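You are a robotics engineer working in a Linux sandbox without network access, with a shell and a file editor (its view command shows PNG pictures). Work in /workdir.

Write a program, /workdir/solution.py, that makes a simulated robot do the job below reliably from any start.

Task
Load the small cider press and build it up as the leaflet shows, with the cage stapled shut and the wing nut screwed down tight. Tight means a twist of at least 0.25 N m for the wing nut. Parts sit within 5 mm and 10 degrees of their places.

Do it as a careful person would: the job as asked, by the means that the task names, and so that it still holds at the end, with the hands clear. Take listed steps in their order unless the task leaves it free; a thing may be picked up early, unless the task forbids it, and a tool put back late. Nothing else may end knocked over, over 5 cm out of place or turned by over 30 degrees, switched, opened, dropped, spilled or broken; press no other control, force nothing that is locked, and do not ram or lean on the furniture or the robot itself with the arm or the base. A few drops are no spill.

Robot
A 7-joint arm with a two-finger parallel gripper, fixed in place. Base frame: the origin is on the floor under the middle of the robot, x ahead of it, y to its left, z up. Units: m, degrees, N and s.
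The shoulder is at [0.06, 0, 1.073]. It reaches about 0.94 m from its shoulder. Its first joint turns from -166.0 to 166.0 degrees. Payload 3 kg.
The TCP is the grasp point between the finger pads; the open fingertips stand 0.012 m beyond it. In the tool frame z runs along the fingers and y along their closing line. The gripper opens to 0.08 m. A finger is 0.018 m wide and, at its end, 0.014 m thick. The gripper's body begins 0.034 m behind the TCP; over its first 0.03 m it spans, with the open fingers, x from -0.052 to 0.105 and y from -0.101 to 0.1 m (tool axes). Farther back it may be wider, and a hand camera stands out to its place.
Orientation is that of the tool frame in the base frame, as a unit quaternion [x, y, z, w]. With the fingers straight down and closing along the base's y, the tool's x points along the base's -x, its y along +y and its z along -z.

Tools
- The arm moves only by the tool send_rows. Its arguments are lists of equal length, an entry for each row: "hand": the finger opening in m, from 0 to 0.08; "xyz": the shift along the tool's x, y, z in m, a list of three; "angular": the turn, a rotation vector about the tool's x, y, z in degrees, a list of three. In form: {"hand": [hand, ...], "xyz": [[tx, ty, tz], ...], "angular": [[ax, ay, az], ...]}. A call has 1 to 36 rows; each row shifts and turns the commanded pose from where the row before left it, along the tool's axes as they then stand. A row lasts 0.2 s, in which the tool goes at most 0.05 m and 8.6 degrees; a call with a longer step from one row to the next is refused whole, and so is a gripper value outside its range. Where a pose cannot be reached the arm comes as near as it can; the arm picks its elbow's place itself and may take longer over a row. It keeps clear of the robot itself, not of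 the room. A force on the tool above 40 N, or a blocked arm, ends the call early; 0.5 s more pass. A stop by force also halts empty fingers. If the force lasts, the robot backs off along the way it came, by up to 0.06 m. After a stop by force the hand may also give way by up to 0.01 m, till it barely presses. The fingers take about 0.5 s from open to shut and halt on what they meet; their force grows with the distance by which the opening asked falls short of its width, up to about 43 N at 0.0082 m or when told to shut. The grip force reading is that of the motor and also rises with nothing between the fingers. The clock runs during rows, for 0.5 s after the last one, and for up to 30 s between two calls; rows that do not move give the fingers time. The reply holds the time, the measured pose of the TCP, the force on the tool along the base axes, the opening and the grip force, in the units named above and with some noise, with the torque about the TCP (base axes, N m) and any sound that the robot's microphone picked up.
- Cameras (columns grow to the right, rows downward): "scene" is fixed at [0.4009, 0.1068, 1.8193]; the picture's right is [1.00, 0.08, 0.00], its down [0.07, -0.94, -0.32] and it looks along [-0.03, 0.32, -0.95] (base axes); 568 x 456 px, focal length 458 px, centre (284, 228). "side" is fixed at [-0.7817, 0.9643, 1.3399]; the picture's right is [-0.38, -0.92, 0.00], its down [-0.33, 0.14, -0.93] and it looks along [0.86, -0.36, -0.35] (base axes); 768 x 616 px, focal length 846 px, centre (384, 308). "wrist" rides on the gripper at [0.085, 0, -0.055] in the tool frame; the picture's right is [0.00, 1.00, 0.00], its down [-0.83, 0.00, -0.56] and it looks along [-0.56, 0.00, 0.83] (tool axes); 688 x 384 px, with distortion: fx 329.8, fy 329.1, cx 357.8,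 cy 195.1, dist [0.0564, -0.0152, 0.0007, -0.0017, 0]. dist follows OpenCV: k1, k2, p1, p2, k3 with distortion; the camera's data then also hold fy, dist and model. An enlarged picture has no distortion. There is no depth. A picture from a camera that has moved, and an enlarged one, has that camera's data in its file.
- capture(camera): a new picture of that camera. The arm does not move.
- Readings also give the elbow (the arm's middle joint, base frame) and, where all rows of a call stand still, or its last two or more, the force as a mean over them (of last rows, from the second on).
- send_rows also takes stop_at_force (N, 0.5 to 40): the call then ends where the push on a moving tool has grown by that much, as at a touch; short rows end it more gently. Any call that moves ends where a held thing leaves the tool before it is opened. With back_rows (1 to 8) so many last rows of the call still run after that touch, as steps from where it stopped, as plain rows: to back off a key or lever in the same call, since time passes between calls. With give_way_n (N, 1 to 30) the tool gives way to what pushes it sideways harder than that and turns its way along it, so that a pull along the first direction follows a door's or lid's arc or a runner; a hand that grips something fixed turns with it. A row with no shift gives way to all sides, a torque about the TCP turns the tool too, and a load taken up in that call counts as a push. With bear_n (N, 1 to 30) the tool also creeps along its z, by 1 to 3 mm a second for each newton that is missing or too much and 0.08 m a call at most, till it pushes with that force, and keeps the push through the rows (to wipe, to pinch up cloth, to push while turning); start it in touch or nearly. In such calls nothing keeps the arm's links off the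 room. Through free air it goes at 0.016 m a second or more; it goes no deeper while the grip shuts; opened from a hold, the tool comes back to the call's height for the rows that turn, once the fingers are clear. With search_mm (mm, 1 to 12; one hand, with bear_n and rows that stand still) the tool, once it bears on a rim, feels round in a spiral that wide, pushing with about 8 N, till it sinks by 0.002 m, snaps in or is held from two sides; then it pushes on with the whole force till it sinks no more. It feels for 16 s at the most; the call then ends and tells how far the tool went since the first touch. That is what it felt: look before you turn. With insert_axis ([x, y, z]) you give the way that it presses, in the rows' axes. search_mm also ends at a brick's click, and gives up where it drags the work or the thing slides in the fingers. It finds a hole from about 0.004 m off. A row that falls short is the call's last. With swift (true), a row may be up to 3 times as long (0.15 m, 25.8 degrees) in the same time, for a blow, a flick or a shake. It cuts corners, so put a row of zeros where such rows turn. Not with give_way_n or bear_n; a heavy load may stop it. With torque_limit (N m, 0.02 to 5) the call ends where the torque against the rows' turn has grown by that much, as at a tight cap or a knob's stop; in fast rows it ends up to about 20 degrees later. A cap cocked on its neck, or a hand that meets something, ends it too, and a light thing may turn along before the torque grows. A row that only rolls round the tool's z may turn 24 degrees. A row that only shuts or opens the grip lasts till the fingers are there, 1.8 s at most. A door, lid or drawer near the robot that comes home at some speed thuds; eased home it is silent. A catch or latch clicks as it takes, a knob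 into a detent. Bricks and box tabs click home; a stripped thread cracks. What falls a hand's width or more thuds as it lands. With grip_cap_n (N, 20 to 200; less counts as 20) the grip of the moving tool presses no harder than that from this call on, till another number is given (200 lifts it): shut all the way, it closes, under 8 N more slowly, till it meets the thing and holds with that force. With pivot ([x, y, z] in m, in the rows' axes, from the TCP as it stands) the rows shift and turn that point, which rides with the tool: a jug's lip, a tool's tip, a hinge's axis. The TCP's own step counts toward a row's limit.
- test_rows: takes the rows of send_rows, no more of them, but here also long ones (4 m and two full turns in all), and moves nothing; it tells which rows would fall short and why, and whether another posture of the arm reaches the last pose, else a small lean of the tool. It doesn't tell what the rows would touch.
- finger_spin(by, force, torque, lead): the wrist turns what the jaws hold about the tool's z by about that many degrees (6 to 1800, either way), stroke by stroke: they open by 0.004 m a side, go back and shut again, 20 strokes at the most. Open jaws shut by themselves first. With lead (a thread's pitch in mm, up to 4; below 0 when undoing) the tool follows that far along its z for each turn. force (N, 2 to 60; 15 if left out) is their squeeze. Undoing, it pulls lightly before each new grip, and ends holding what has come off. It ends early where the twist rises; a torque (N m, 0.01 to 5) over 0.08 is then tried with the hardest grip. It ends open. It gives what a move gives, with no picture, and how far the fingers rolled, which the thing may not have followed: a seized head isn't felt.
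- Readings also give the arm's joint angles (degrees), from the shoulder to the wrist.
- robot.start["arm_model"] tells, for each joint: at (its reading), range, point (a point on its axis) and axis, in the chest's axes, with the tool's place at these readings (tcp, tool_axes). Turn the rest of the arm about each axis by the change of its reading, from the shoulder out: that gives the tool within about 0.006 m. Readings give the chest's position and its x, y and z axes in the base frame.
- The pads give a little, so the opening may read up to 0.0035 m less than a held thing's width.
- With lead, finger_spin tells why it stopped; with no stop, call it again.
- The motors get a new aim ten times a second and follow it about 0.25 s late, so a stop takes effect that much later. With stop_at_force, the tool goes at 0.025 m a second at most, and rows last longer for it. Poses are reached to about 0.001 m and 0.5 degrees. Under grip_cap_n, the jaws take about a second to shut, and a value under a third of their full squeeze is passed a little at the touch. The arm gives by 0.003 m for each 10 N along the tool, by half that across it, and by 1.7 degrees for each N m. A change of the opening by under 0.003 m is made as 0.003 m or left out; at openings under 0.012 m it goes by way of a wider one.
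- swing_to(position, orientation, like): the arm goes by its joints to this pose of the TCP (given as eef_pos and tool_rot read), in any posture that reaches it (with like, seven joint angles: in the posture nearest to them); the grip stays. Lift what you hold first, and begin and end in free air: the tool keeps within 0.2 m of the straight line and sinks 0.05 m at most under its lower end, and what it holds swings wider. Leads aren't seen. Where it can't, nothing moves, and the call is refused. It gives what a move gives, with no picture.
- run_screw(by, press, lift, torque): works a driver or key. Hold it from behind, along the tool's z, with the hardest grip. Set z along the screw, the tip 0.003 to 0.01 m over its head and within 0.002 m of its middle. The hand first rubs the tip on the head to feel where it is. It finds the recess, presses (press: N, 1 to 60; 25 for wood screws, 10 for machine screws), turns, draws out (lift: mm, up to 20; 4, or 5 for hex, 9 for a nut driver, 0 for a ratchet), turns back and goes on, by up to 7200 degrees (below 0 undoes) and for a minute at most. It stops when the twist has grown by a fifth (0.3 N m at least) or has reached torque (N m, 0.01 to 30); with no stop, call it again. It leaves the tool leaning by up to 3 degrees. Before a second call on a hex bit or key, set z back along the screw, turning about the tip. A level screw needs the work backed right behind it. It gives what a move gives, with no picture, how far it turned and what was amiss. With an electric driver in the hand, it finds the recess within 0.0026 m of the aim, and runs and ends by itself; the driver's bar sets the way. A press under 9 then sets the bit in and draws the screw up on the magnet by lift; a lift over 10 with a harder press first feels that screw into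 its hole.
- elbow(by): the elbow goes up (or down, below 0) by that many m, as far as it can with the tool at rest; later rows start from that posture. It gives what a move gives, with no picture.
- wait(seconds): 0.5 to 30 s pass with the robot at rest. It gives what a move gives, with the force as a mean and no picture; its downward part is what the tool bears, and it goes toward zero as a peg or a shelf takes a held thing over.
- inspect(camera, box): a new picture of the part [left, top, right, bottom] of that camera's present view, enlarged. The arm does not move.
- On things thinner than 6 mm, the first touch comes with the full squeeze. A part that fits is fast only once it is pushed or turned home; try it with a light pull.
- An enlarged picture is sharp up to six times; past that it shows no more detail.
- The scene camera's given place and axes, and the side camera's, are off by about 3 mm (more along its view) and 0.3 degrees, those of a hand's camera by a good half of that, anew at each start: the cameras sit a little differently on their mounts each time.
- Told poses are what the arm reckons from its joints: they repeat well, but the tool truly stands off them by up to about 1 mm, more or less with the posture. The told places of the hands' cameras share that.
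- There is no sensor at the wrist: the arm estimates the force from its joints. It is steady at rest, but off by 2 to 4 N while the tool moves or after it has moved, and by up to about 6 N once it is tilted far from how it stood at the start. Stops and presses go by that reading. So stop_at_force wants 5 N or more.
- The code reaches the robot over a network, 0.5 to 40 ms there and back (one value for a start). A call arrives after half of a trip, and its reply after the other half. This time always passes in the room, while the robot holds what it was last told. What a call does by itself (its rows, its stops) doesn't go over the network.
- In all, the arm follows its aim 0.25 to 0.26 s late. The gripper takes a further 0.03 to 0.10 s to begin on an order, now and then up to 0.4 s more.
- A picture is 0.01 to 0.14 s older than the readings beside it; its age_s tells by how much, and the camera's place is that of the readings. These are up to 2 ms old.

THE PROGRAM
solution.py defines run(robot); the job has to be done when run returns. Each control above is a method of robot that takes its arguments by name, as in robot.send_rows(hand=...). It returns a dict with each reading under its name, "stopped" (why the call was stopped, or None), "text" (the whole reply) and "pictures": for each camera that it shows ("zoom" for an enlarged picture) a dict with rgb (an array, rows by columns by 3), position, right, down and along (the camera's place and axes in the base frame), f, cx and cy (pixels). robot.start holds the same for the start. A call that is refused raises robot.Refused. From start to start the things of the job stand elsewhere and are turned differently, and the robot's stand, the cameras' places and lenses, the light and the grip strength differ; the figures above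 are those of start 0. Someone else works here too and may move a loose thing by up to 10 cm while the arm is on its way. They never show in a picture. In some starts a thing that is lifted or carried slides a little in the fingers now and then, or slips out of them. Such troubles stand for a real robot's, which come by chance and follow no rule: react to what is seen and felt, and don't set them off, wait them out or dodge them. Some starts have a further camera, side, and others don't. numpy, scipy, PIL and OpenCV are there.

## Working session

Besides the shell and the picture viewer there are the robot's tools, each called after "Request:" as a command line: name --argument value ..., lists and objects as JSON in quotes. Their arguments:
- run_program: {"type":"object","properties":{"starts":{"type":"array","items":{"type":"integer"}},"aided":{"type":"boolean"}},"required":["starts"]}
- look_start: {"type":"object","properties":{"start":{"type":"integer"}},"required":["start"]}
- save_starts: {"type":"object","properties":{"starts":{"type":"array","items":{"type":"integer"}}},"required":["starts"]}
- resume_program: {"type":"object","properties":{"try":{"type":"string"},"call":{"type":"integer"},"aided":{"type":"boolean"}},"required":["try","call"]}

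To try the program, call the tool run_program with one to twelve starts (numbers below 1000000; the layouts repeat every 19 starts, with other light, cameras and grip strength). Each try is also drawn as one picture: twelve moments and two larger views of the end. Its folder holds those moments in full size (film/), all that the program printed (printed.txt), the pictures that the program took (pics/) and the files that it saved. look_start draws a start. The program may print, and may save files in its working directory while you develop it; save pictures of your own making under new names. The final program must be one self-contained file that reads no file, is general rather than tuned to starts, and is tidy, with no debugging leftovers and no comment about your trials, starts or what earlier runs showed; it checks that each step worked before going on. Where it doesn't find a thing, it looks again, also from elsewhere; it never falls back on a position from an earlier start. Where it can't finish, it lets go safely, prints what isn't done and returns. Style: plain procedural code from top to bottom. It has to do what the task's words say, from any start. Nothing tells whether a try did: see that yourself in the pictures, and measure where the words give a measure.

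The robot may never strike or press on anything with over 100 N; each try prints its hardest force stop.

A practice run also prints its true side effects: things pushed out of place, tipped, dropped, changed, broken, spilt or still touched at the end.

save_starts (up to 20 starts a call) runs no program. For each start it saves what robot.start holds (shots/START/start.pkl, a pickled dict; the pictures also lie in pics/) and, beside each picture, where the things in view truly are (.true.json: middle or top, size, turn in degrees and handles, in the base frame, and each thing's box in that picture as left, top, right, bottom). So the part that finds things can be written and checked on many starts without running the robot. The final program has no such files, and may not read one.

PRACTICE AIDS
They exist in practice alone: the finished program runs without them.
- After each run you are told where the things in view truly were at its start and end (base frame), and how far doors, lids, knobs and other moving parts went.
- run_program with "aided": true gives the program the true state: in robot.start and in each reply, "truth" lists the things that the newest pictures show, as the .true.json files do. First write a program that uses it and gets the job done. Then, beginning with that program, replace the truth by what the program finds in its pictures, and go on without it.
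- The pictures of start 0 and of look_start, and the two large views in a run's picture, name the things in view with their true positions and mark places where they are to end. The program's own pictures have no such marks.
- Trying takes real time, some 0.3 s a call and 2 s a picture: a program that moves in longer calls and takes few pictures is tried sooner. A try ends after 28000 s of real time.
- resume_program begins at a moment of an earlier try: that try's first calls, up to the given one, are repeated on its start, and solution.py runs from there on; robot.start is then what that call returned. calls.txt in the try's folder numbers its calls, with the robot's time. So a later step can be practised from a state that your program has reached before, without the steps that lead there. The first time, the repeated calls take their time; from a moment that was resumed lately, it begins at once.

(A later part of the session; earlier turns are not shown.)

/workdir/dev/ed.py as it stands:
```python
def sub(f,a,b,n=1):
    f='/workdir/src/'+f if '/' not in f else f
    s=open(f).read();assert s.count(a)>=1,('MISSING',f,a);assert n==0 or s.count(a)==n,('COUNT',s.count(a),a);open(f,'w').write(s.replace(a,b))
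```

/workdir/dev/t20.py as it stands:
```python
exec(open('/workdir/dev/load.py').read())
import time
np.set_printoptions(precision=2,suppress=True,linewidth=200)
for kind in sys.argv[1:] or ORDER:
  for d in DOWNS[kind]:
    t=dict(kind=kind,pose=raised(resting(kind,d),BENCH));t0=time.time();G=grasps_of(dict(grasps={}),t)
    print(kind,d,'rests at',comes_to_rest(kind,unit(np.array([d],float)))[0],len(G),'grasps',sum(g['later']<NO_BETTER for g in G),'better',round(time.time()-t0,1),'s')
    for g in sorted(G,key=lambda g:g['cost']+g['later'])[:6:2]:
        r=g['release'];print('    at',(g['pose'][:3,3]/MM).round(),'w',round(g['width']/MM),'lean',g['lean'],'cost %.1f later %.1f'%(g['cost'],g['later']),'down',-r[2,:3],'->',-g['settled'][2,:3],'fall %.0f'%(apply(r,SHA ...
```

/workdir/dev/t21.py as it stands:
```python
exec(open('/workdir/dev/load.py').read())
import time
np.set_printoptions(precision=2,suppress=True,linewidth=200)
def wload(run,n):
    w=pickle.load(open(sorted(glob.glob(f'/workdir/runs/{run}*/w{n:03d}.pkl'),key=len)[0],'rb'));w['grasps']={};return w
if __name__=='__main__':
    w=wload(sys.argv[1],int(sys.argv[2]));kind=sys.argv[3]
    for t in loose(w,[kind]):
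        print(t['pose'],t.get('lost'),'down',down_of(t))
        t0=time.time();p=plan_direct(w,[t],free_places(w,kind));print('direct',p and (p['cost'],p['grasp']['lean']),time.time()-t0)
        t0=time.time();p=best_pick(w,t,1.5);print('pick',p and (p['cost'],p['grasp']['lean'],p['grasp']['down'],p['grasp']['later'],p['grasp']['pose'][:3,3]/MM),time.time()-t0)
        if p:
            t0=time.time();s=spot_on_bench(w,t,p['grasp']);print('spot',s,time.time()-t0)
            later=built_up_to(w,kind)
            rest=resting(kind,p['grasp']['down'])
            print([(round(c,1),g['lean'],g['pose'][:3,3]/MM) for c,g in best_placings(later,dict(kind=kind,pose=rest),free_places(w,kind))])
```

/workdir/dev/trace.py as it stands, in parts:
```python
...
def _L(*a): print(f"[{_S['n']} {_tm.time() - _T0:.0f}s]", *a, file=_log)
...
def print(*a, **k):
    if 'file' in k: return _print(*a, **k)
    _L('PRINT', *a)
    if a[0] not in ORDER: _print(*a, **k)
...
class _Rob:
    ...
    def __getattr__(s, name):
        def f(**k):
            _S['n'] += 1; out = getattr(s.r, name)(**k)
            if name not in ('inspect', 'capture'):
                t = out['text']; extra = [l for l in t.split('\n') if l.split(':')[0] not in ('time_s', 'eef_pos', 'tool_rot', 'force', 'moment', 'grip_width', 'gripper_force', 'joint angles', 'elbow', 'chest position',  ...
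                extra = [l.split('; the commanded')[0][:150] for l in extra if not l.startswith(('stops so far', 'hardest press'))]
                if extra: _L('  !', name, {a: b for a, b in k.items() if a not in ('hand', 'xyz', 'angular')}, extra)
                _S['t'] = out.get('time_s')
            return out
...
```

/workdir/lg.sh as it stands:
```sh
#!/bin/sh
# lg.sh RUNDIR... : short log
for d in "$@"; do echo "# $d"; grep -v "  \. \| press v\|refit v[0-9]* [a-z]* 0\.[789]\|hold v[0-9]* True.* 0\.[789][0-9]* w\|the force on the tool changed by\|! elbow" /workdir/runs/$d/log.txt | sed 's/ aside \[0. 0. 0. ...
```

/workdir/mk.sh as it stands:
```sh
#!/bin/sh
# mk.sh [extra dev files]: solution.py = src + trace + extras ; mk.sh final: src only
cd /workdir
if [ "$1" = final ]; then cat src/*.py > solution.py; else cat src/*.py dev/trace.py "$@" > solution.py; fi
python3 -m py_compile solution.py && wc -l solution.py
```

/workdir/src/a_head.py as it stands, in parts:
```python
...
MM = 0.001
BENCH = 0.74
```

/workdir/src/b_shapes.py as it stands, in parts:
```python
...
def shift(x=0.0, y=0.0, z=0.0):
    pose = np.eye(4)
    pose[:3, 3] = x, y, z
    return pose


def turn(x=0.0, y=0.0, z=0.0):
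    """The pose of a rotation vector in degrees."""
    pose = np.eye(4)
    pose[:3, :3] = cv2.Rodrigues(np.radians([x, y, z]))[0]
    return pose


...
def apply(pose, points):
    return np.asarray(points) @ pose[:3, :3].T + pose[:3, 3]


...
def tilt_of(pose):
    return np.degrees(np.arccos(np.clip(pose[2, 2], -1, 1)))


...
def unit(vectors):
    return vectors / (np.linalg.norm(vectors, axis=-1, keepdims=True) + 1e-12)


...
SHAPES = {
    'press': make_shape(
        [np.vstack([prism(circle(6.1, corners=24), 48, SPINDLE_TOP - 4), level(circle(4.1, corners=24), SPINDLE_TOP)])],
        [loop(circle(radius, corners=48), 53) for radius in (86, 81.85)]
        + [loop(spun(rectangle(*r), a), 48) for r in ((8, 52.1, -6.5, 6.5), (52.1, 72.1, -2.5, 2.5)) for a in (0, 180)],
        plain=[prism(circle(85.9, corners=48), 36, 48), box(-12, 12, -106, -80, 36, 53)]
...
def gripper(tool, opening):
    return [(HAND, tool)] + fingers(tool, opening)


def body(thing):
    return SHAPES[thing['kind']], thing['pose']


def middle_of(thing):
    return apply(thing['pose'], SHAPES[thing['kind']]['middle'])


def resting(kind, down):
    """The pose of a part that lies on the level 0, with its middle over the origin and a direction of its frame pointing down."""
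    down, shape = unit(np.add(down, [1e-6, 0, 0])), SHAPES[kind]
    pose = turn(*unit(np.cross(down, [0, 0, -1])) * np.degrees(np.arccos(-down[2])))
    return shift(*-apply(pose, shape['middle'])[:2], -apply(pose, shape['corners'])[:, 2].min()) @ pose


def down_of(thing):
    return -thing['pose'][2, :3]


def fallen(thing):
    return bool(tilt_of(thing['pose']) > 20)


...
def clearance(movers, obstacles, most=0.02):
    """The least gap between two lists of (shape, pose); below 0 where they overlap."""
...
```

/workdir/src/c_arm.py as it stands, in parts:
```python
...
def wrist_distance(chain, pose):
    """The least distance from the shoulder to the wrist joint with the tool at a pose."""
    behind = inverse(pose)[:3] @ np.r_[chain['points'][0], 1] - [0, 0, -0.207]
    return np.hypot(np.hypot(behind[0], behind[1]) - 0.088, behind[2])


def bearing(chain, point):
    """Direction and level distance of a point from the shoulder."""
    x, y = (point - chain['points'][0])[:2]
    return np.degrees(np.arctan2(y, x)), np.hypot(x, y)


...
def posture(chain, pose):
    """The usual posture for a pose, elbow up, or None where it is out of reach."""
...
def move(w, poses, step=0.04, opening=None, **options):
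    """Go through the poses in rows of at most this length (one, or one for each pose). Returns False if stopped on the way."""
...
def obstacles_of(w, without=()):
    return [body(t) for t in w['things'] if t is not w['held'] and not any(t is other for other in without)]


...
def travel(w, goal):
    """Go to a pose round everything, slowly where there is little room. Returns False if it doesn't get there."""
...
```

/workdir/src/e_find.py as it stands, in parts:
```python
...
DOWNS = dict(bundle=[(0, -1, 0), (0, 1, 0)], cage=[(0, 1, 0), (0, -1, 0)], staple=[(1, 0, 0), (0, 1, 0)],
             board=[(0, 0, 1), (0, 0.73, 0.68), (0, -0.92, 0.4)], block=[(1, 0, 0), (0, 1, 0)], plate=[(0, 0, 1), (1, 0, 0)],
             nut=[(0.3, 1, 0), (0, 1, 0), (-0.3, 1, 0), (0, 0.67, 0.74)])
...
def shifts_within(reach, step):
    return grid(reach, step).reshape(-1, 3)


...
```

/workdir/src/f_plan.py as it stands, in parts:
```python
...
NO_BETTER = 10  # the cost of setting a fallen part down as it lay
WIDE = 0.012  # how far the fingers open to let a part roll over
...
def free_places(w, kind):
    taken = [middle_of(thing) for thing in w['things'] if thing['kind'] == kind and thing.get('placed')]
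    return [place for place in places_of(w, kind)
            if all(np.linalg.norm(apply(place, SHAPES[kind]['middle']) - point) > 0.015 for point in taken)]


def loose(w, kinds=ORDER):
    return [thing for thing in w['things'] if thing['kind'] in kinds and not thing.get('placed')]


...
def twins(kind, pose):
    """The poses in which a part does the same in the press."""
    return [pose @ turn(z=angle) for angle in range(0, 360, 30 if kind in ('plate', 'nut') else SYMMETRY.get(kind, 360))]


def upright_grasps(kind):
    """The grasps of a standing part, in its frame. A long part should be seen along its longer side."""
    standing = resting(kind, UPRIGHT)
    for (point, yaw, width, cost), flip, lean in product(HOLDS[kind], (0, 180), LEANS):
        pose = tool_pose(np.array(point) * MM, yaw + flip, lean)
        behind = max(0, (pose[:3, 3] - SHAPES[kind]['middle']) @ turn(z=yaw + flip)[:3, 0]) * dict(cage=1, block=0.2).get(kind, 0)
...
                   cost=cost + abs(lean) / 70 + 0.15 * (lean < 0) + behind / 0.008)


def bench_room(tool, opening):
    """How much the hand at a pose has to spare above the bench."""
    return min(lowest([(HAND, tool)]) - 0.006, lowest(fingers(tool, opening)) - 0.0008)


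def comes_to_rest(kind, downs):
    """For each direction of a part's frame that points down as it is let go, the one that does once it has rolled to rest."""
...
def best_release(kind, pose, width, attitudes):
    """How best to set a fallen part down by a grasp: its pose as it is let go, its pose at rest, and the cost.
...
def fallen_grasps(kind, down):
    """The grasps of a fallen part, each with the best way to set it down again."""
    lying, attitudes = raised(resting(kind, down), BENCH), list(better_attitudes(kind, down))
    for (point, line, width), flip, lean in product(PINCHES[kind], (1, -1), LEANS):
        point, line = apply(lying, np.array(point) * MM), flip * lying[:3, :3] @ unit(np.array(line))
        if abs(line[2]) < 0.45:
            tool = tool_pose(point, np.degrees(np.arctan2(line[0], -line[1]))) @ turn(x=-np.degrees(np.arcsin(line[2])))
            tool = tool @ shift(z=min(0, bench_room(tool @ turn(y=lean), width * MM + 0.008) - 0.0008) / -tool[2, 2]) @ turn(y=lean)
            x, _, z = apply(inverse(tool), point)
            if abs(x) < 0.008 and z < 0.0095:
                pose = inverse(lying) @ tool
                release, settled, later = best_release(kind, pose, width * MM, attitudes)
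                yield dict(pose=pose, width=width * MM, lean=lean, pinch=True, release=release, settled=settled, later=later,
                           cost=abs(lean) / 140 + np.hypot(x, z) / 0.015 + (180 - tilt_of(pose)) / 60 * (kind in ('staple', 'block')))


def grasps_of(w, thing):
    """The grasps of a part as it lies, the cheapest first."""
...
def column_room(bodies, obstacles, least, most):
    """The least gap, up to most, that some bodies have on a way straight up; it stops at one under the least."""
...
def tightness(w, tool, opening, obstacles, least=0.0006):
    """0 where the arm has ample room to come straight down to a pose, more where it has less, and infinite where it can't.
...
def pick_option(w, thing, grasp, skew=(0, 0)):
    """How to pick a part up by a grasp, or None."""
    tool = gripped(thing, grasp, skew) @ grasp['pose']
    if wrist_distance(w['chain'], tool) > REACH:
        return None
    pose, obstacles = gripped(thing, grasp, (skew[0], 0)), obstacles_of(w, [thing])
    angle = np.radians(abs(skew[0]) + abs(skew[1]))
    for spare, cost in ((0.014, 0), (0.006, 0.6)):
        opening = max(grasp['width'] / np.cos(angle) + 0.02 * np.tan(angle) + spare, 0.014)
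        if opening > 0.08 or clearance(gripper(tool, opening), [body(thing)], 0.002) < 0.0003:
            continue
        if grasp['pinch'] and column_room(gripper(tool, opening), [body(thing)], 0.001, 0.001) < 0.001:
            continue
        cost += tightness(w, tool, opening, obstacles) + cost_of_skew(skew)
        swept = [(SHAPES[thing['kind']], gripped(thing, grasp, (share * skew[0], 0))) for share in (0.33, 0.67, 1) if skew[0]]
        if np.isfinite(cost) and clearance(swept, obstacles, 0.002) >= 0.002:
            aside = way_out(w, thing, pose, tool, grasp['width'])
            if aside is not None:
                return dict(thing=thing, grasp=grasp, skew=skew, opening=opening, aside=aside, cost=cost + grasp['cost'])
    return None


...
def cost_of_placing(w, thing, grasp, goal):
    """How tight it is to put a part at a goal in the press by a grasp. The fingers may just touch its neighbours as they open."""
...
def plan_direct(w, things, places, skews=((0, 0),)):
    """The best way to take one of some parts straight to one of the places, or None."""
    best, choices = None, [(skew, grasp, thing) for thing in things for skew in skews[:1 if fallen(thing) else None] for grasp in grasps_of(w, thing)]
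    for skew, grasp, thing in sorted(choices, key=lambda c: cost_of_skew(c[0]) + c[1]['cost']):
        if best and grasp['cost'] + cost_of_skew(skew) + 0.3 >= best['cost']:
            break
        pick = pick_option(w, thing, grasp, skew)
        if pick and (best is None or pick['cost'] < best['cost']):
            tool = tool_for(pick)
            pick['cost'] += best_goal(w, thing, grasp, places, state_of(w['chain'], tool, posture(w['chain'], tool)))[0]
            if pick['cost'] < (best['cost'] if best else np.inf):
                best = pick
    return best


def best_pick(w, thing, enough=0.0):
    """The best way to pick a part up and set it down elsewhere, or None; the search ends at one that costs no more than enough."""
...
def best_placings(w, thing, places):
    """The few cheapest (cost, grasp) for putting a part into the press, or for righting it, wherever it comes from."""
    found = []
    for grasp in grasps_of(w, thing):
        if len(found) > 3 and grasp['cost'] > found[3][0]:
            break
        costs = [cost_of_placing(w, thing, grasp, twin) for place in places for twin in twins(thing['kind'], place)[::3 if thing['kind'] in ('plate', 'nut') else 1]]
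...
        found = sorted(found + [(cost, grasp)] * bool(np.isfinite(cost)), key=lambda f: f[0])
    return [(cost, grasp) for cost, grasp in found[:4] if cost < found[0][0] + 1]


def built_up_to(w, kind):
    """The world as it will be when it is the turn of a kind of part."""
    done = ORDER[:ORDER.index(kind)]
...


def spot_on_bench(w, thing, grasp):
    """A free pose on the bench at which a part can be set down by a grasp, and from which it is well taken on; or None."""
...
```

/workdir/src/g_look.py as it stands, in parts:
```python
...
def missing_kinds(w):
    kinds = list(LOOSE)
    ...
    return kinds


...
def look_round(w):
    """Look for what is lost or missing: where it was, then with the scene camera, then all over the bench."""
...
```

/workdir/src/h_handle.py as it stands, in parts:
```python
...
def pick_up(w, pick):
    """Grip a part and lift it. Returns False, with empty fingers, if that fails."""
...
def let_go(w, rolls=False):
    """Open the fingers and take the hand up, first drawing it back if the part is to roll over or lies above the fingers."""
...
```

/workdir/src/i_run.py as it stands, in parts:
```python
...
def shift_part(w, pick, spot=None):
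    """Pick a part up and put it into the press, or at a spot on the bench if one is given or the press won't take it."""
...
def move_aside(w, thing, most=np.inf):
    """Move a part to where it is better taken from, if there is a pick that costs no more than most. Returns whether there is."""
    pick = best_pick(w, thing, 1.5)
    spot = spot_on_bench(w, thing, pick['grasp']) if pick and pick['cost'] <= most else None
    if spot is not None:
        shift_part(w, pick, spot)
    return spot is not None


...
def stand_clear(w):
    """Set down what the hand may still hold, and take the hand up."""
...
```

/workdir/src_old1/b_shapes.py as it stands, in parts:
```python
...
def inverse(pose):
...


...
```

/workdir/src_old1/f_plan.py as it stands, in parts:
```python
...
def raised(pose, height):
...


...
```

```bash
cd /workdir && export OMP_NUM_THREADS=1 OPENBLAS_NUM_THREADS=1; python3 - <<'E'
exec(open('/workdir/dev/ed.py').read())
sub('f_plan.py',"""    best, choices = None, [(skew, grasp, thing) for thing in things for skew in skews[:1 if fallen(thing) else None] for grasp in grasps_of(w, thing)]
""","""    best, choices = None, [(skew, grasp, thing) for thing in things for skew in skews[:1 if fallen(thing) else None]
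                           for grasp in grasps_of(w, thing) if tilt_of(grasp['pose']) > 105]
""")
sub('i_run.py','''    pick = best_pick(w, thing, 1.5)
    spot = spot_on_bench(w, thing, pick['grasp']) if pick and pick['cost'] <= most else None
    if spot is not None:
        shift_part(w, pick, spot)
    return spot is not None
''','''    for _ in range(4):
        pick = best_pick(w, thing, 1.5)
        if not pick or pick['cost'] > most:
            break
        spot = spot_on_bench(w, thing, pick['grasp'])
        if spot is not None:
            shift_part(w, pick, spot)
            return True
        pick['grasp']['cost'] += 2
    return False
''')
sub('/workdir/dev/trace.py',"            if name not in ('inspect', 'capture'):","            if out.get('truth'): _S['truth'] = out['truth']\n            if name not in ('inspect', 'capture'):")
E
cat > dev/x_drop.py <<'E'


# ---- drop lab: topple parts on purpose and let the program right them
import os as _o
def _topple(w, kind, aim):
    aim = unit(np.array(aim, float)); h, a = np.linspace(-1, 1, 2000), 2.39996 * np.arange(2000)
    downs = np.c_[np.sqrt(1 - h ** 2)[:, None] * np.c_[np.cos(a), np.sin(a)], h]
    astray = downs[comes_to_rest(kind, downs) @ aim < 0.95]; good = downs[(downs @ astray.T).max(1) < np.cos(0.15)]
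    if not len(good): good = aim[None]
    options = []
    for thing in loose(w, [kind]):
        if fallen(thing): continue
        for g in grasps_of(w, thing):
            d = [(apply(f, s['corners']) @ good.T).max(0) for s, f in [(SHAPES[kind], np.eye(4))] + gripper(g['pose'], min(.08, g['width'] + WIDE))]
            falls = np.max([d[0], d[1] + .01, d[2] + .003, d[3] + .003], axis=0) - d[0]; leans = np.degrees(np.arccos(good @ g['pose'][:3, 2]))
            c = np.where(leans < 85, falls / .01 + (leans / 60) ** 2 + 2 * np.linalg.norm(good - aim, axis=1), np.inf); i = c.argmin()
            if np.isfinite(c[i]): options.append((c[i] + g['cost'] / 2, thing, g, raised(resting(kind, good[i]), falls[i])))
    for c, thing, g, rel in sorted(options, key=lambda o: o[0])[:40]:
        pick = pick_option(w, thing, g)
        if not pick or pick['cost'] > 4: continue
        obs = obstacles_of(w, [thing]); best = (np.inf, None)
        for p in shifts_within(0.5, 0.05) + w['press']['pose'][:3, 3]:
            if 0.48 < bearing(w['chain'], p)[1] < 0.7 and cv2.pointPolygonTest(w['bench'], p[:2], True) > 0.05 and clearance([(SHAPES['plate'], shift(*p))], obs, .09) >= .075:
                for yaw in range(0, 360, 30):
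                    spot = shift(*p) @ turn(z=yaw) @ rel; cc = np.linalg.norm(p - middle_of(thing)) * 2
                    if cc < best[0]: best = min(best, (cc + tightness(w, spot @ g['pose'], g['width'] + WIDE, obs), spot), key=lambda b: b[0])
                if best[0] < 1.2: break
        if best[1] is None: continue
        if not pick_up(w, pick): return None
        if not travel(w, raised(best[1], .02) @ inverse(thing['in_hand'])): _L('LAB no travel'); stand_clear(w); return None
        move(w, [best[1] @ inverse(thing['in_hand'])], .005, stop_at_force=8); let_go(w, True); thing.update(pose=best[1], lost=True); w['dropped'] = True
        return middle_of(thing)
def _truth(kind, at):
    name = dict(bundle='bundle', cage='cage half', board='board', block='press block', plate='plate', nut='nut', staple='cage staple')[kind]
    T = _S.get('truth') or []; T = T.get('things', T) if isinstance(T, dict) else T
    T = [t for t in T if name in t['name']]
    t = min(T, key=lambda t: np.linalg.norm(np.array(t['centre']) - at), default=None)
    return t and (t['centre'], t.get('foot_top_z'), t.get('yaw'))
def build(w):
    for kind, aim in LAB:
        _L('LAB topple', kind, aim); at = _topple(w, kind, aim)
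        if at is None: _L('LAB could not'); continue
        for step in range(6):
            if missing_kinds(w) or any(t.get('lost') for t in w['things']): look_round(w)
            thing = min(loose(w, [kind]), key=lambda t: np.linalg.norm(middle_of(t) - at) - fallen(t)); at = middle_of(thing)
            _L('LAB lies', kind, down_of(thing), at.round(3).tolist(), 'truth', _truth(kind, at))
            if not fallen(thing) or step == 5: break
            if not move_aside(w, thing): _L('LAB no way'); break
            at = middle_of(thing)
        print('lab', kind, aim, 'steps', step, 'fallen', fallen(thing))
E
echo "LAB=[('bundle',(0,-1,0)),('plate',(0,0,1)),('board',(0,-.92,.4)),('nut',(.3,1,0)),('bundle',(0,1,0)),('block',(1,0,0)),('board',(0,.73,.68)),('cage',(0,-1,0))]" > /tmp/lab.py
./mk.sh /tmp/lab.py dev/x_drop.py
# offline exercise
cat > dev/t29.py <<'E'
exec(open('/workdir/dev/t21.py').read().split("if __name__")[0])
w=wload('035_start32',20);rng=np.random.default_rng(0)
for kind in sys.argv[1:]:
  for d in DOWNS[kind]:
    t=loose(w,[kind])[0];old=t['pose'];t['pose']=shift(*middle_of(t)[:2],BENCH)@turn(z=rng.uniform(0,360))@resting(kind,d)
    t0=time.time();p=best_pick(w,t,1.5);t1=time.time();s=p and spot_on_bench(w,t,p['grasp'])
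    print(kind,d,p and (round(p['cost'],1),round(p['grasp']['later'],1)),s is not None and s[:3,3],'%.1f %.1f'%(t1-t0,time.time()-t1));t['pose']=old
E
python3 dev/t29.py bundle cage board block plate nut
```

```text
2078 solution.py
bundle (0, -1, 0) (np.float64(2.4), np.float64(2.1)) [0.53 0.25 0.76] 1.2 2.3
bundle (0, 1, 0) (np.float64(2.4), np.float64(2.1)) [0.56 0.31 0.77] 2.1 2.1
cage (0, 1, 0) (np.float64(2.1), np.float64(2.1)) [0.58 0.31 0.76] 1.1 1.3
cage (0, -1, 0) (np.float64(2.4), np.float64(2.1)) [0.56 0.3  0.74] 0.5 1.1Traceback (most recent call last):
  File "/workdir/dev/t29.py", line 6, in <module>
    t0=time.time();p=best_pick(w,t,1.5);t1=time.time();s=p and spot_on_bench(w,t,p['grasp'])
                                                               ~~~~~~~~~~~~~^^^^^^^^^^^^^^^^
  File "/workdir/src/f_plan.py", line 352, in spot_on_bench
    placings = best_placings(later, dict(kind=kind, pose=settled), free_places(w, kind))
  File "/workdir/src/f_plan.py", line 334, in best_placings
    cost = grasp['cost'] + min(costs + [3 + grasp['later']] * (fallen(thing) and grasp['later'] < NO_BETTER))
                                       ~~~~~~~~~~~~~~~~~~~~~^~~~~~~~~~~~~~~~~~~~~~~~~~~~~~~~~~~~~~~~~~~~~~~~
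TypeError: can't multiply sequence by non-int of type 'numpy.bool'
```

```bash
cd /workdir && export OMP_NUM_THREADS=1 OPENBLAS_NUM_THREADS=1; python3 - <<'E'
exec(open('/workdir/dev/ed.py').read())
sub('f_plan.py',"""        cost = grasp['cost'] + min(costs + [3 + grasp['later']] * (fallen(thing) and grasp['later'] < NO_BETTER))
        found = sorted(found + [(cost, grasp)] * bool(np.isfinite(cost)), key=lambda f: f[0])
""","""        cost = grasp['cost'] + min(*costs, np.inf, 3 + grasp['later'] if fallen(thing) and grasp['later'] < NO_BETTER else np.inf)
        if np.isfinite(cost):
            found = sorted(found + [(cost, grasp)], key=lambda f: f[0])
""")
sub('f_plan.py',"""        if len(found) > 3 and grasp['cost'] > found[3][0]:
            break
        costs = [cost_of_placing(w, thing, grasp, twin) for place in places for twin in twins(thing['kind'], place)[::3 if thing['kind'] in ('plate', 'nut') else 1]]
""","""        if len(found) > 3 and grasp['cost'] > found[3][0]:
            break
        costs = [cost_of_placing(w, thing, grasp, goal) for goal in goals if tilt_of(grasp['pose']) > 105]
""")
sub('f_plan.py',"""wherever it comes from.\"\"\"
    found = []
""","""wherever it comes from.\"\"\"
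    found, goals = [], [twin for place in places for twin in twins(thing['kind'], place)[::3 if thing['kind'] in ('plate', 'nut') else 1]]
""")
E
python3 dev/t29.py board block plate nut; ./mk.sh /tmp/lab.py dev/x_drop.py
```

```text
board (0, 0, 1) (np.float64(3.5), np.float64(3.4)) False 0.5 2.6
board (0, 0.73, 0.68) (np.float64(8.0), np.float64(6.1)) [0.45 0.27 0.82] 0.3 2.7
board (0, -0.92, 0.4) (np.float64(2.8), np.float64(2.1)) [0.57 0.3  0.77] 0.3 2.6
block (1, 0, 0) (np.float64(4.3), np.float64(2.1)) [0.62 0.17 0.77] 0.3 3.7
block (0, 1, 0) (np.float64(1.9), np.float64(0.8)) [0.63 0.21 0.74] 0.3 3.5
plate (0, 0, 1) (np.float64(5.8), np.float64(5.6)) [0.62 0.04 0.79] 0.6 2.4
plate (1, 0, 0) (np.float64(1.4), np.float64(1.0)) [0.63 0.04 0.75] 0.5 2.2
nut (0.3, 1, 0) (np.float64(1.4), np.float64(0.7)) [0.52 0.14 0.74] 0.3 1.9
nut (0, 1, 0) (np.float64(1.4), np.float64(1.0)) [0.56 0.25 0.74] 0.3 0.4
nut (-0.3, 1, 0) (np.float64(1.4), np.float64(0.7)) [0.56 0.28 0.74] 0.6 0.5
nut (0, 0.67, 0.74) (np.float64(3.2), np.float64(2.6)) [0.55 0.27 0.75] 0.3 0.6
2079 solution.py
```

```bash
cd /workdir && export OMP_NUM_THREADS=1 OPENBLAS_NUM_THREADS=1; python3 - <<'E'
exec(open('/workdir/dev/t21.py').read().split("if __name__")[0])
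w=wload('035_start32',20);kind='board'
t=loose(w,[kind])[0];t['pose']=shift(*middle_of(t)[:2],BENCH)@resting(kind,(0,0,1))
p=best_pick(w,t,1.5);g=p['grasp'];print(g['settled'],g['release'])
L=built_up_to(w,kind);pl=best_placings(L,dict(kind=kind,pose=g['settled']),free_places(w,kind));print([(c,x['lean'],x['pose'][:3,3]) for c,x in pl])
spot=shift(.57,.3,BENCH)
for yaw in range(0,360,60):
    s=spot@turn(z=yaw);print(yaw,tightness(w,s@g['release']@g['pose'],g['width']+.006,[]),bench_room(s@g['release']@g['pose'],g['width']+.006),[bool(pick_option(dict(L,things=[L['press']]),dict(kind=kind,pose=s@g['settled']),x)) for c,x in pl])
E
```

```text
[[ 0.88  0.19  0.44 -0.02]
 [ 0.48 -0.35 -0.8   0.03]
 [ 0.    0.92 -0.4  -0.  ]
 [ 0.    0.    0.    1.  ]] [[ 0.83  0.51  0.21 -0.02]
 [ 0.51 -0.56 -0.65  0.03]
 [-0.21  0.65 -0.73  0.02]
 [ 0.    0.    0.    1.  ]]
[(np.float64(5.240848776551627), 17, array([-0.02,  0.05,  0.01])), (np.float64(5.240848776551631), -17, array([-0.02,  0.05,  0.01])), (np.float64(5.252856538938271), -17, array([0.02, 0.05, 0.01])), (np.float64(5.252856538938276), 17, array([0.02, 0.05, 0.01]))]
0 0.0 0.002000077159518004 [False, False, False, False]
60 1.1314529969253921 0.002000077159518004 [False, False, False, False]
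120 inf 0.002000077159518004 [False, False, False, False]
180 inf 0.002000077159518004 [False, False, False, False]
240 0.24815487526829544 0.002000077159518004 [False, False, False, False]
300 0.0 0.002000077159518004 [False, False, False, False]
```

```bash
cd /workdir && export OMP_NUM_THREADS=1 OPENBLAS_NUM_THREADS=1; python3 - <<'E'
exec(open('/workdir/dev/ed.py').read())
sub('f_plan.py',"""            if abs(x) < 0.008 and z < 0.0095:
                pose = inverse(lying) @ tool
                release, settled, later = best_release(kind, pose, width * MM, attitudes)
                yield dict(pose=pose, width=width * MM, lean=lean, pinch=True, release=release, settled=settled, later=later,
""","""            spares = [(spare, cost) for spare, cost in ((0.014, 0), (0.026, 0.2), (0.006, 0.6)) if abs(x) < 0.008 and z < 0.0095
                      and column_room(gripper(tool, width * MM + spare), [(SHAPES[kind], lying)], 0.001, 0.001) >= 0.001]
            if spares:
                pose = inverse(lying) @ tool
                release, settled, later = best_release(kind, pose, width * MM, attitudes)
                yield dict(pose=pose, width=width * MM, lean=lean, pinch=True, spares=spares, release=release, settled=settled, later=later,
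""")
sub('f_plan.py',"""        yield dict(pose=pose, width=width * MM, lean=lean, pinch=False, release=standing, settled=standing, later=0,
                   cost=""","""        yield dict(pose=pose, width=width * MM, lean=lean, pinch=False, spares=((0.014, 0), (0.006, 0.6)), release=standing, settled=standing,
                   later=0, cost=""")
sub('f_plan.py',"for spare, cost in ((0.014, 0), (0.006, 0.6)):\n        opening","for spare, cost in grasp['spares']:\n        opening")
sub('f_plan.py',"""        if grasp['pinch'] and column_room(gripper(tool, opening), [body(thing)], 0.001, 0.001) < 0.001:
            continue
""","")
E
python3 dev/t29.py board bundle cage nut staple 2>&1 | sed 's/np.float64//g'; python3 dev/t20.py board | cut -c1-170; ./mk.sh /tmp/lab.py dev/x_drop.py
```

```text
board (0, 0, 1) ((3.5), (3.4)) [0.53 0.3  0.76] 0.9 0.4
board (0, 0.73, 0.68) ((8.0), (6.1)) [0.45 0.27 0.82] 0.3 2.7
board (0, -0.92, 0.4) ((2.5), (2.2)) [0.57 0.24 0.76] 0.2 2.6
bundle (0, -1, 0) ((3.2), (2.8)) [0.17 0.53 0.77] 2.3 2.1
bundle (0, 1, 0) ((2.4), (2.1)) [0.13 0.57 0.77] 2.7 2.0
cage (0, 1, 0) ((1.9), (1.7)) [0.56 0.35 0.76] 2.0 1.2
cage (0, -1, 0) None False 0.8 0.0
nut (0.3, 1, 0) ((1.4), (0.7)) [0.52 0.14 0.74] 0.5 1.9
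nut (0, 1, 0) ((1.4), (1.0)) [0.56 0.25 0.74] 0.4 0.4
nut (-0.3, 1, 0) ((1.4), (0.7)) [0.56 0.28 0.74] 0.7 0.4
nut (0, 0.67, 0.74) ((3.2), (2.6)) [0.55 0.27 0.75] 0.3 0.6
staple (1, 0, 0) None False 0.5 0.0
staple (0, 1, 0) None False 0.4 0.0
board (0, 0, 1) rests at [-0.  0.  1.] 76 grasps 76 better 0.6 s
    at [15. 30.  6.] w 47 lean 0 cost 0.0 later 3.5 down [-0.08 -0.53  0.85] -> [ 0.   -0.92  0.4 ] fall 0 last lean 32
    at [15. 30.  6.] w 47 lean 9 cost 0.1 later 3.4 down [-0.12 -0.6   0.79] -> [ 0.   -0.92  0.4 ] fall 0 last lean 37
    at [-15.  30.   6.] w 47 lean 0 cost 0.0 later 3.5 down [ 0.16 -0.55  0.82] -> [-0.   -0.92  0.4 ] fall 0 last lean 35
board (0, 0.73, 0.68) rests at [0.   0.74 0.67] 6 grasps 6 better 0.1 s
    at [-0. 33. 15.] w 51 lean -9 cost 0.4 later 6.1 down [ 0.83  0.38 -0.42] -> [ 0.  0. -1.] fall 30 last lean 83
    at [-0. 33. 15.] w 51 lean 9 cost 0.4 later 7.4 down [-0.69 -0.32  0.64] -> [-0.   -0.92  0.4 ] fall 31 last lean 72
    at [-0. 33. 15.] w 51 lean 0 cost 0.3 later 7.9 down [ 0.78 -0.34  0.53] -> [ 0.   -0.92  0.4 ] fall 30 last lean 83
board (0, -0.92, 0.4) rests at [-0.01 -0.91  0.41] 28 grasps 28 better 0.3 s
    at [18. 46.  6.] w 12 lean 9 cost 0.1 later 2.2 down [-0.37 -0.64 -0.67] -> [-0. -0. -1.] fall 0 last lean 46
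    at [18. 46.  6.] w 12 lean 0 cost 0.0 later 2.3 down [-0.37 -0.64 -0.67] -> [-0. -0. -1.] fall 0 last lean 50
    at [-18.  46.   6.] w 12 lean -9 cost 0.1 later 2.3 down [ 0.42 -0.6  -0.68] -> [ 0. -0. -1.] fall 0 last lean 49
2079 solution.py
```

Request:
run_program --starts '[32]' --aided true

```text
start 32: the program ran to its end; ended at 159 s after 93 calls; force stops 0; side effects: none; picture: runs/036_start32/film.png
truly, at the start (base frame, m): pulp bundle middle [0.187, 0.453, 0.771], turned -153.0 degrees; cage half middle [0.475, 0.581, 0.786], turned 167.0 degrees; cage staple middle [0.209, 0.668, 0.767], turned -28.0 degrees; half-moon board middle [0.265, 0.564, 0.758], turned 82.0 degrees; press block middle [0.039, 0.604, 0.75], turned -94.0 degrees; pulp bundle middle [0.237, 0.384, 0.771], turned 43.0 degrees; cage half middle [0.591, 0.437, 0.786], turned -156.0 degrees; cage staple middle [0.235, 0.718, 0.767], turned -28.0 degrees; half-moon board middle [0.394, 0.282, 0.758], turned 105.0 degrees; press block middle [0.613, 0.206, 0.75], turned -65.0 degrees; pressure plate middle [0.625, 0.034, 0.75], turned 119.0 degrees; wing nut middle [0.444, 0.131, 0.755], turned 124.0 degrees
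truly, at the end (base frame, m): pulp bundle middle [0.187, 0.453, 0.771], turned -153.0 degrees; cage half middle [0.475, 0.581, 0.786], turned 167.0 degrees; cage staple middle [0.209, 0.668, 0.767], turned -28.0 degrees; half-moon board middle [0.265, 0.564, 0.758], turned 82.0 degrees; press block middle [0.079, 0.569, 0.749], turned -154.0 degrees; pulp bundle middle [0.237, 0.384, 0.771], turned 43.0 degrees; cage half middle [0.554, 0.311, 0.786], turned -22.0 degrees; cage staple middle [0.235, 0.718, 0.767], turned -28.0 degrees; half-moon board middle [0.394, 0.282, 0.758], turned 105.0 degrees; press block middle [0.613, 0.206, 0.75], turned -65.0 degrees; pressure plate middle [0.625, 0.034, 0.75], turned 119.0 degrees; wing nut middle [0.444, 0.131, 0.755], turned 124.0 degrees
lab block (1, 0, 0) steps 0 fallen False
lab cage (0, -1, 0) steps 1 fallen False
The press is built up and the wing nut is tight.
```

```bash
cd /workdir && W=190 ./lg.sh 036_start32 | grep -v "found v[0-9]* \[\]"
```

```text
# 036_start32
20 survey ['pr', 'le', 'pl', 'bu', 'bu', 'ho', 'bo', 'bo', 'ca', 'ca', 'bl', 'bl', 'nu', 'st', 'st'] mount [ 1.  -0.6 -1.4] [ 0. -0. -0.]
20 LAB topple bundle (0, -1, 0)
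20 LAB could not
20 LAB topple plate (0, 0, 1)
20 LAB could not
20 LAB topple board (0, -0.92, 0.4)
20 LAB could not
20 LAB topple nut (0.3, 1, 0)
20 LAB could not
20 LAB topple bundle (0, 1, 0)
20 LAB could not
20 LAB topple block (1, 0, 0)
20 == pick block [0.039, 0.602, 0.75] at [ 0.  0. 20.] lean 45 cost 0.6
40 == look round ['block']
43 found v8 [('block', [0.083, 0.567, 0.75], 23, None)]
43 LAB lies block [ 0. -0. -1.] [0.083, 0.567, 0.75] truth ([0.079, 0.569, 0.749], [0.74, 0.758], -154.0)
43 lab block (1, 0, 0) steps 0 fallen False
43 LAB topple board (0, 0.73, 0.68)
43 LAB could not
43 LAB topple cage (0, -1, 0)
43 == pick cage [0.591, 0.438, 0.786] at [52. 33. 86.] lean -45 cost 2.2
64 == look round ['cage']
67 found v12 [('cage', [0.55, 0.305, 0.771], 9, None)]
67 LAB lies cage [-0. -1. -0.] [0.55, 0.305, 0.771] truth ([0.55, 0.305, 0.771], [0.739, 0.803], 9.0)
67 == pick cage [0.55, 0.305, 0.771] at [79. 16. 79.] lean 0 cost 2.4
70 refit v13 cage 0.67 [-0.2 -0.  -0.7] [-0.   0.1  0. ]
76 == bench [0.6  0.27]
80 travel failed [ 38.2  65.6  -1.8  55.8 -45.6 101.3  43.6] [ 1.5 -0.7 -2.2] [  0.5 -13.6   0.7]
80 == bench [0.57 0.27]
82 hold v17 True [-0.4  0.3 -0.4] [-0.1 -0.6 -0.2] 0.66 w 0.014
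84 cage down -2.6
86   ! send_rows {'stop_at_force': 12} ['out of reach, approached as far as the arm can: row 8 (row 8: the arm is stretched; short by 0.003 m and 0.0 degrees)']
88 == look round ['cage']
91 found v18 [('cage', [0.553, 0.309, 0.786], -22, None)]
91 LAB lies cage [ 0.  0. -1.] [0.553, 0.309, 0.786] truth ([0.554, 0.311, 0.786], [0.74, 0.832], -22.0)
91 lab cage (0, -1, 0) steps 1 fallen False
91 The press is built up and the wing nut is tight.
93 end 159.3
```

```bash
cd /workdir && export OMP_NUM_THREADS=1 OPENBLAS_NUM_THREADS=1; cat > dev/t30.py <<'E'
exec(open('/workdir/dev/t21.py').read().split("if __name__")[0])
w=wload('036_start32',20);_L=print
src=open('/workdir/dev/x_drop.py').read().replace("        if not pick_up(w, pick): return None","        print('ok',c,g['lean'],rel[2,3],180-tilt_of(rel@g['pose']),best[0]);return").replace("    for c, thing, g, rel in sorted","    print(len(good),len(options),[(round(o[0],1),round(180-tilt_of(o[3]@o[2]['pose']))) for o in sorted(options,key=lambda o:o[0])[:40:8]])\n    for c, thing, g, rel in sorted")
exec(src)
for k,a in [('bundle',(0,-1,0)),('plate',(0,0,1)),('board',(0,-.92,.4)),('nut',(.3,1,0)),('bundle',(0,1,0)),('board',(0,.73,.68)),('board',(0,0,1)),('nut',(0,.67,.74))]:
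    print(k,a);_topple(w,k,a)
E
python3 dev/t30.py | sed 's/np.float64//g'
```

```text
bundle (0, -1, 0)
486 156 [((2.1), 43), ((2.2), 48), ((2.2), 46), ((2.2), 49), ((2.3), 49)]
plate (0, 0, 1)
820 216 [((4.1), 55), ((4.3), 56), ((4.4), 57), ((4.6), 41), ((4.8), 42)]
board (0, -0.92, 0.4)
240 188 [((3.1), 55), ((3.3), 54), ((3.4), 63), ((3.5), 60), ((3.5), 60)]
nut (0.3, 1, 0)
201 56 [((2.3), 8), ((2.5), 37), ((2.7), 30), ((3.7), 55), ((5.9), 54)]
bundle (0, 1, 0)
679 156 [((2.3), 45), ((2.3), 45), ((2.3), 48), ((2.4), 45), ((2.4), 46)]
board (0, 0.73, 0.68)
522 272 [((3.2), 45), ((3.3), 50), ((3.4), 45), ((3.4), 48), ((3.5), 50)]
board (0, 0, 1)
84 88 [((4.1), 59), ((4.3), 75), ((4.5), 82), ((5.1), 59), ((5.9), 68)]
nut (0, 0.67, 0.74)
120 8 [((7.9), 82)]
```

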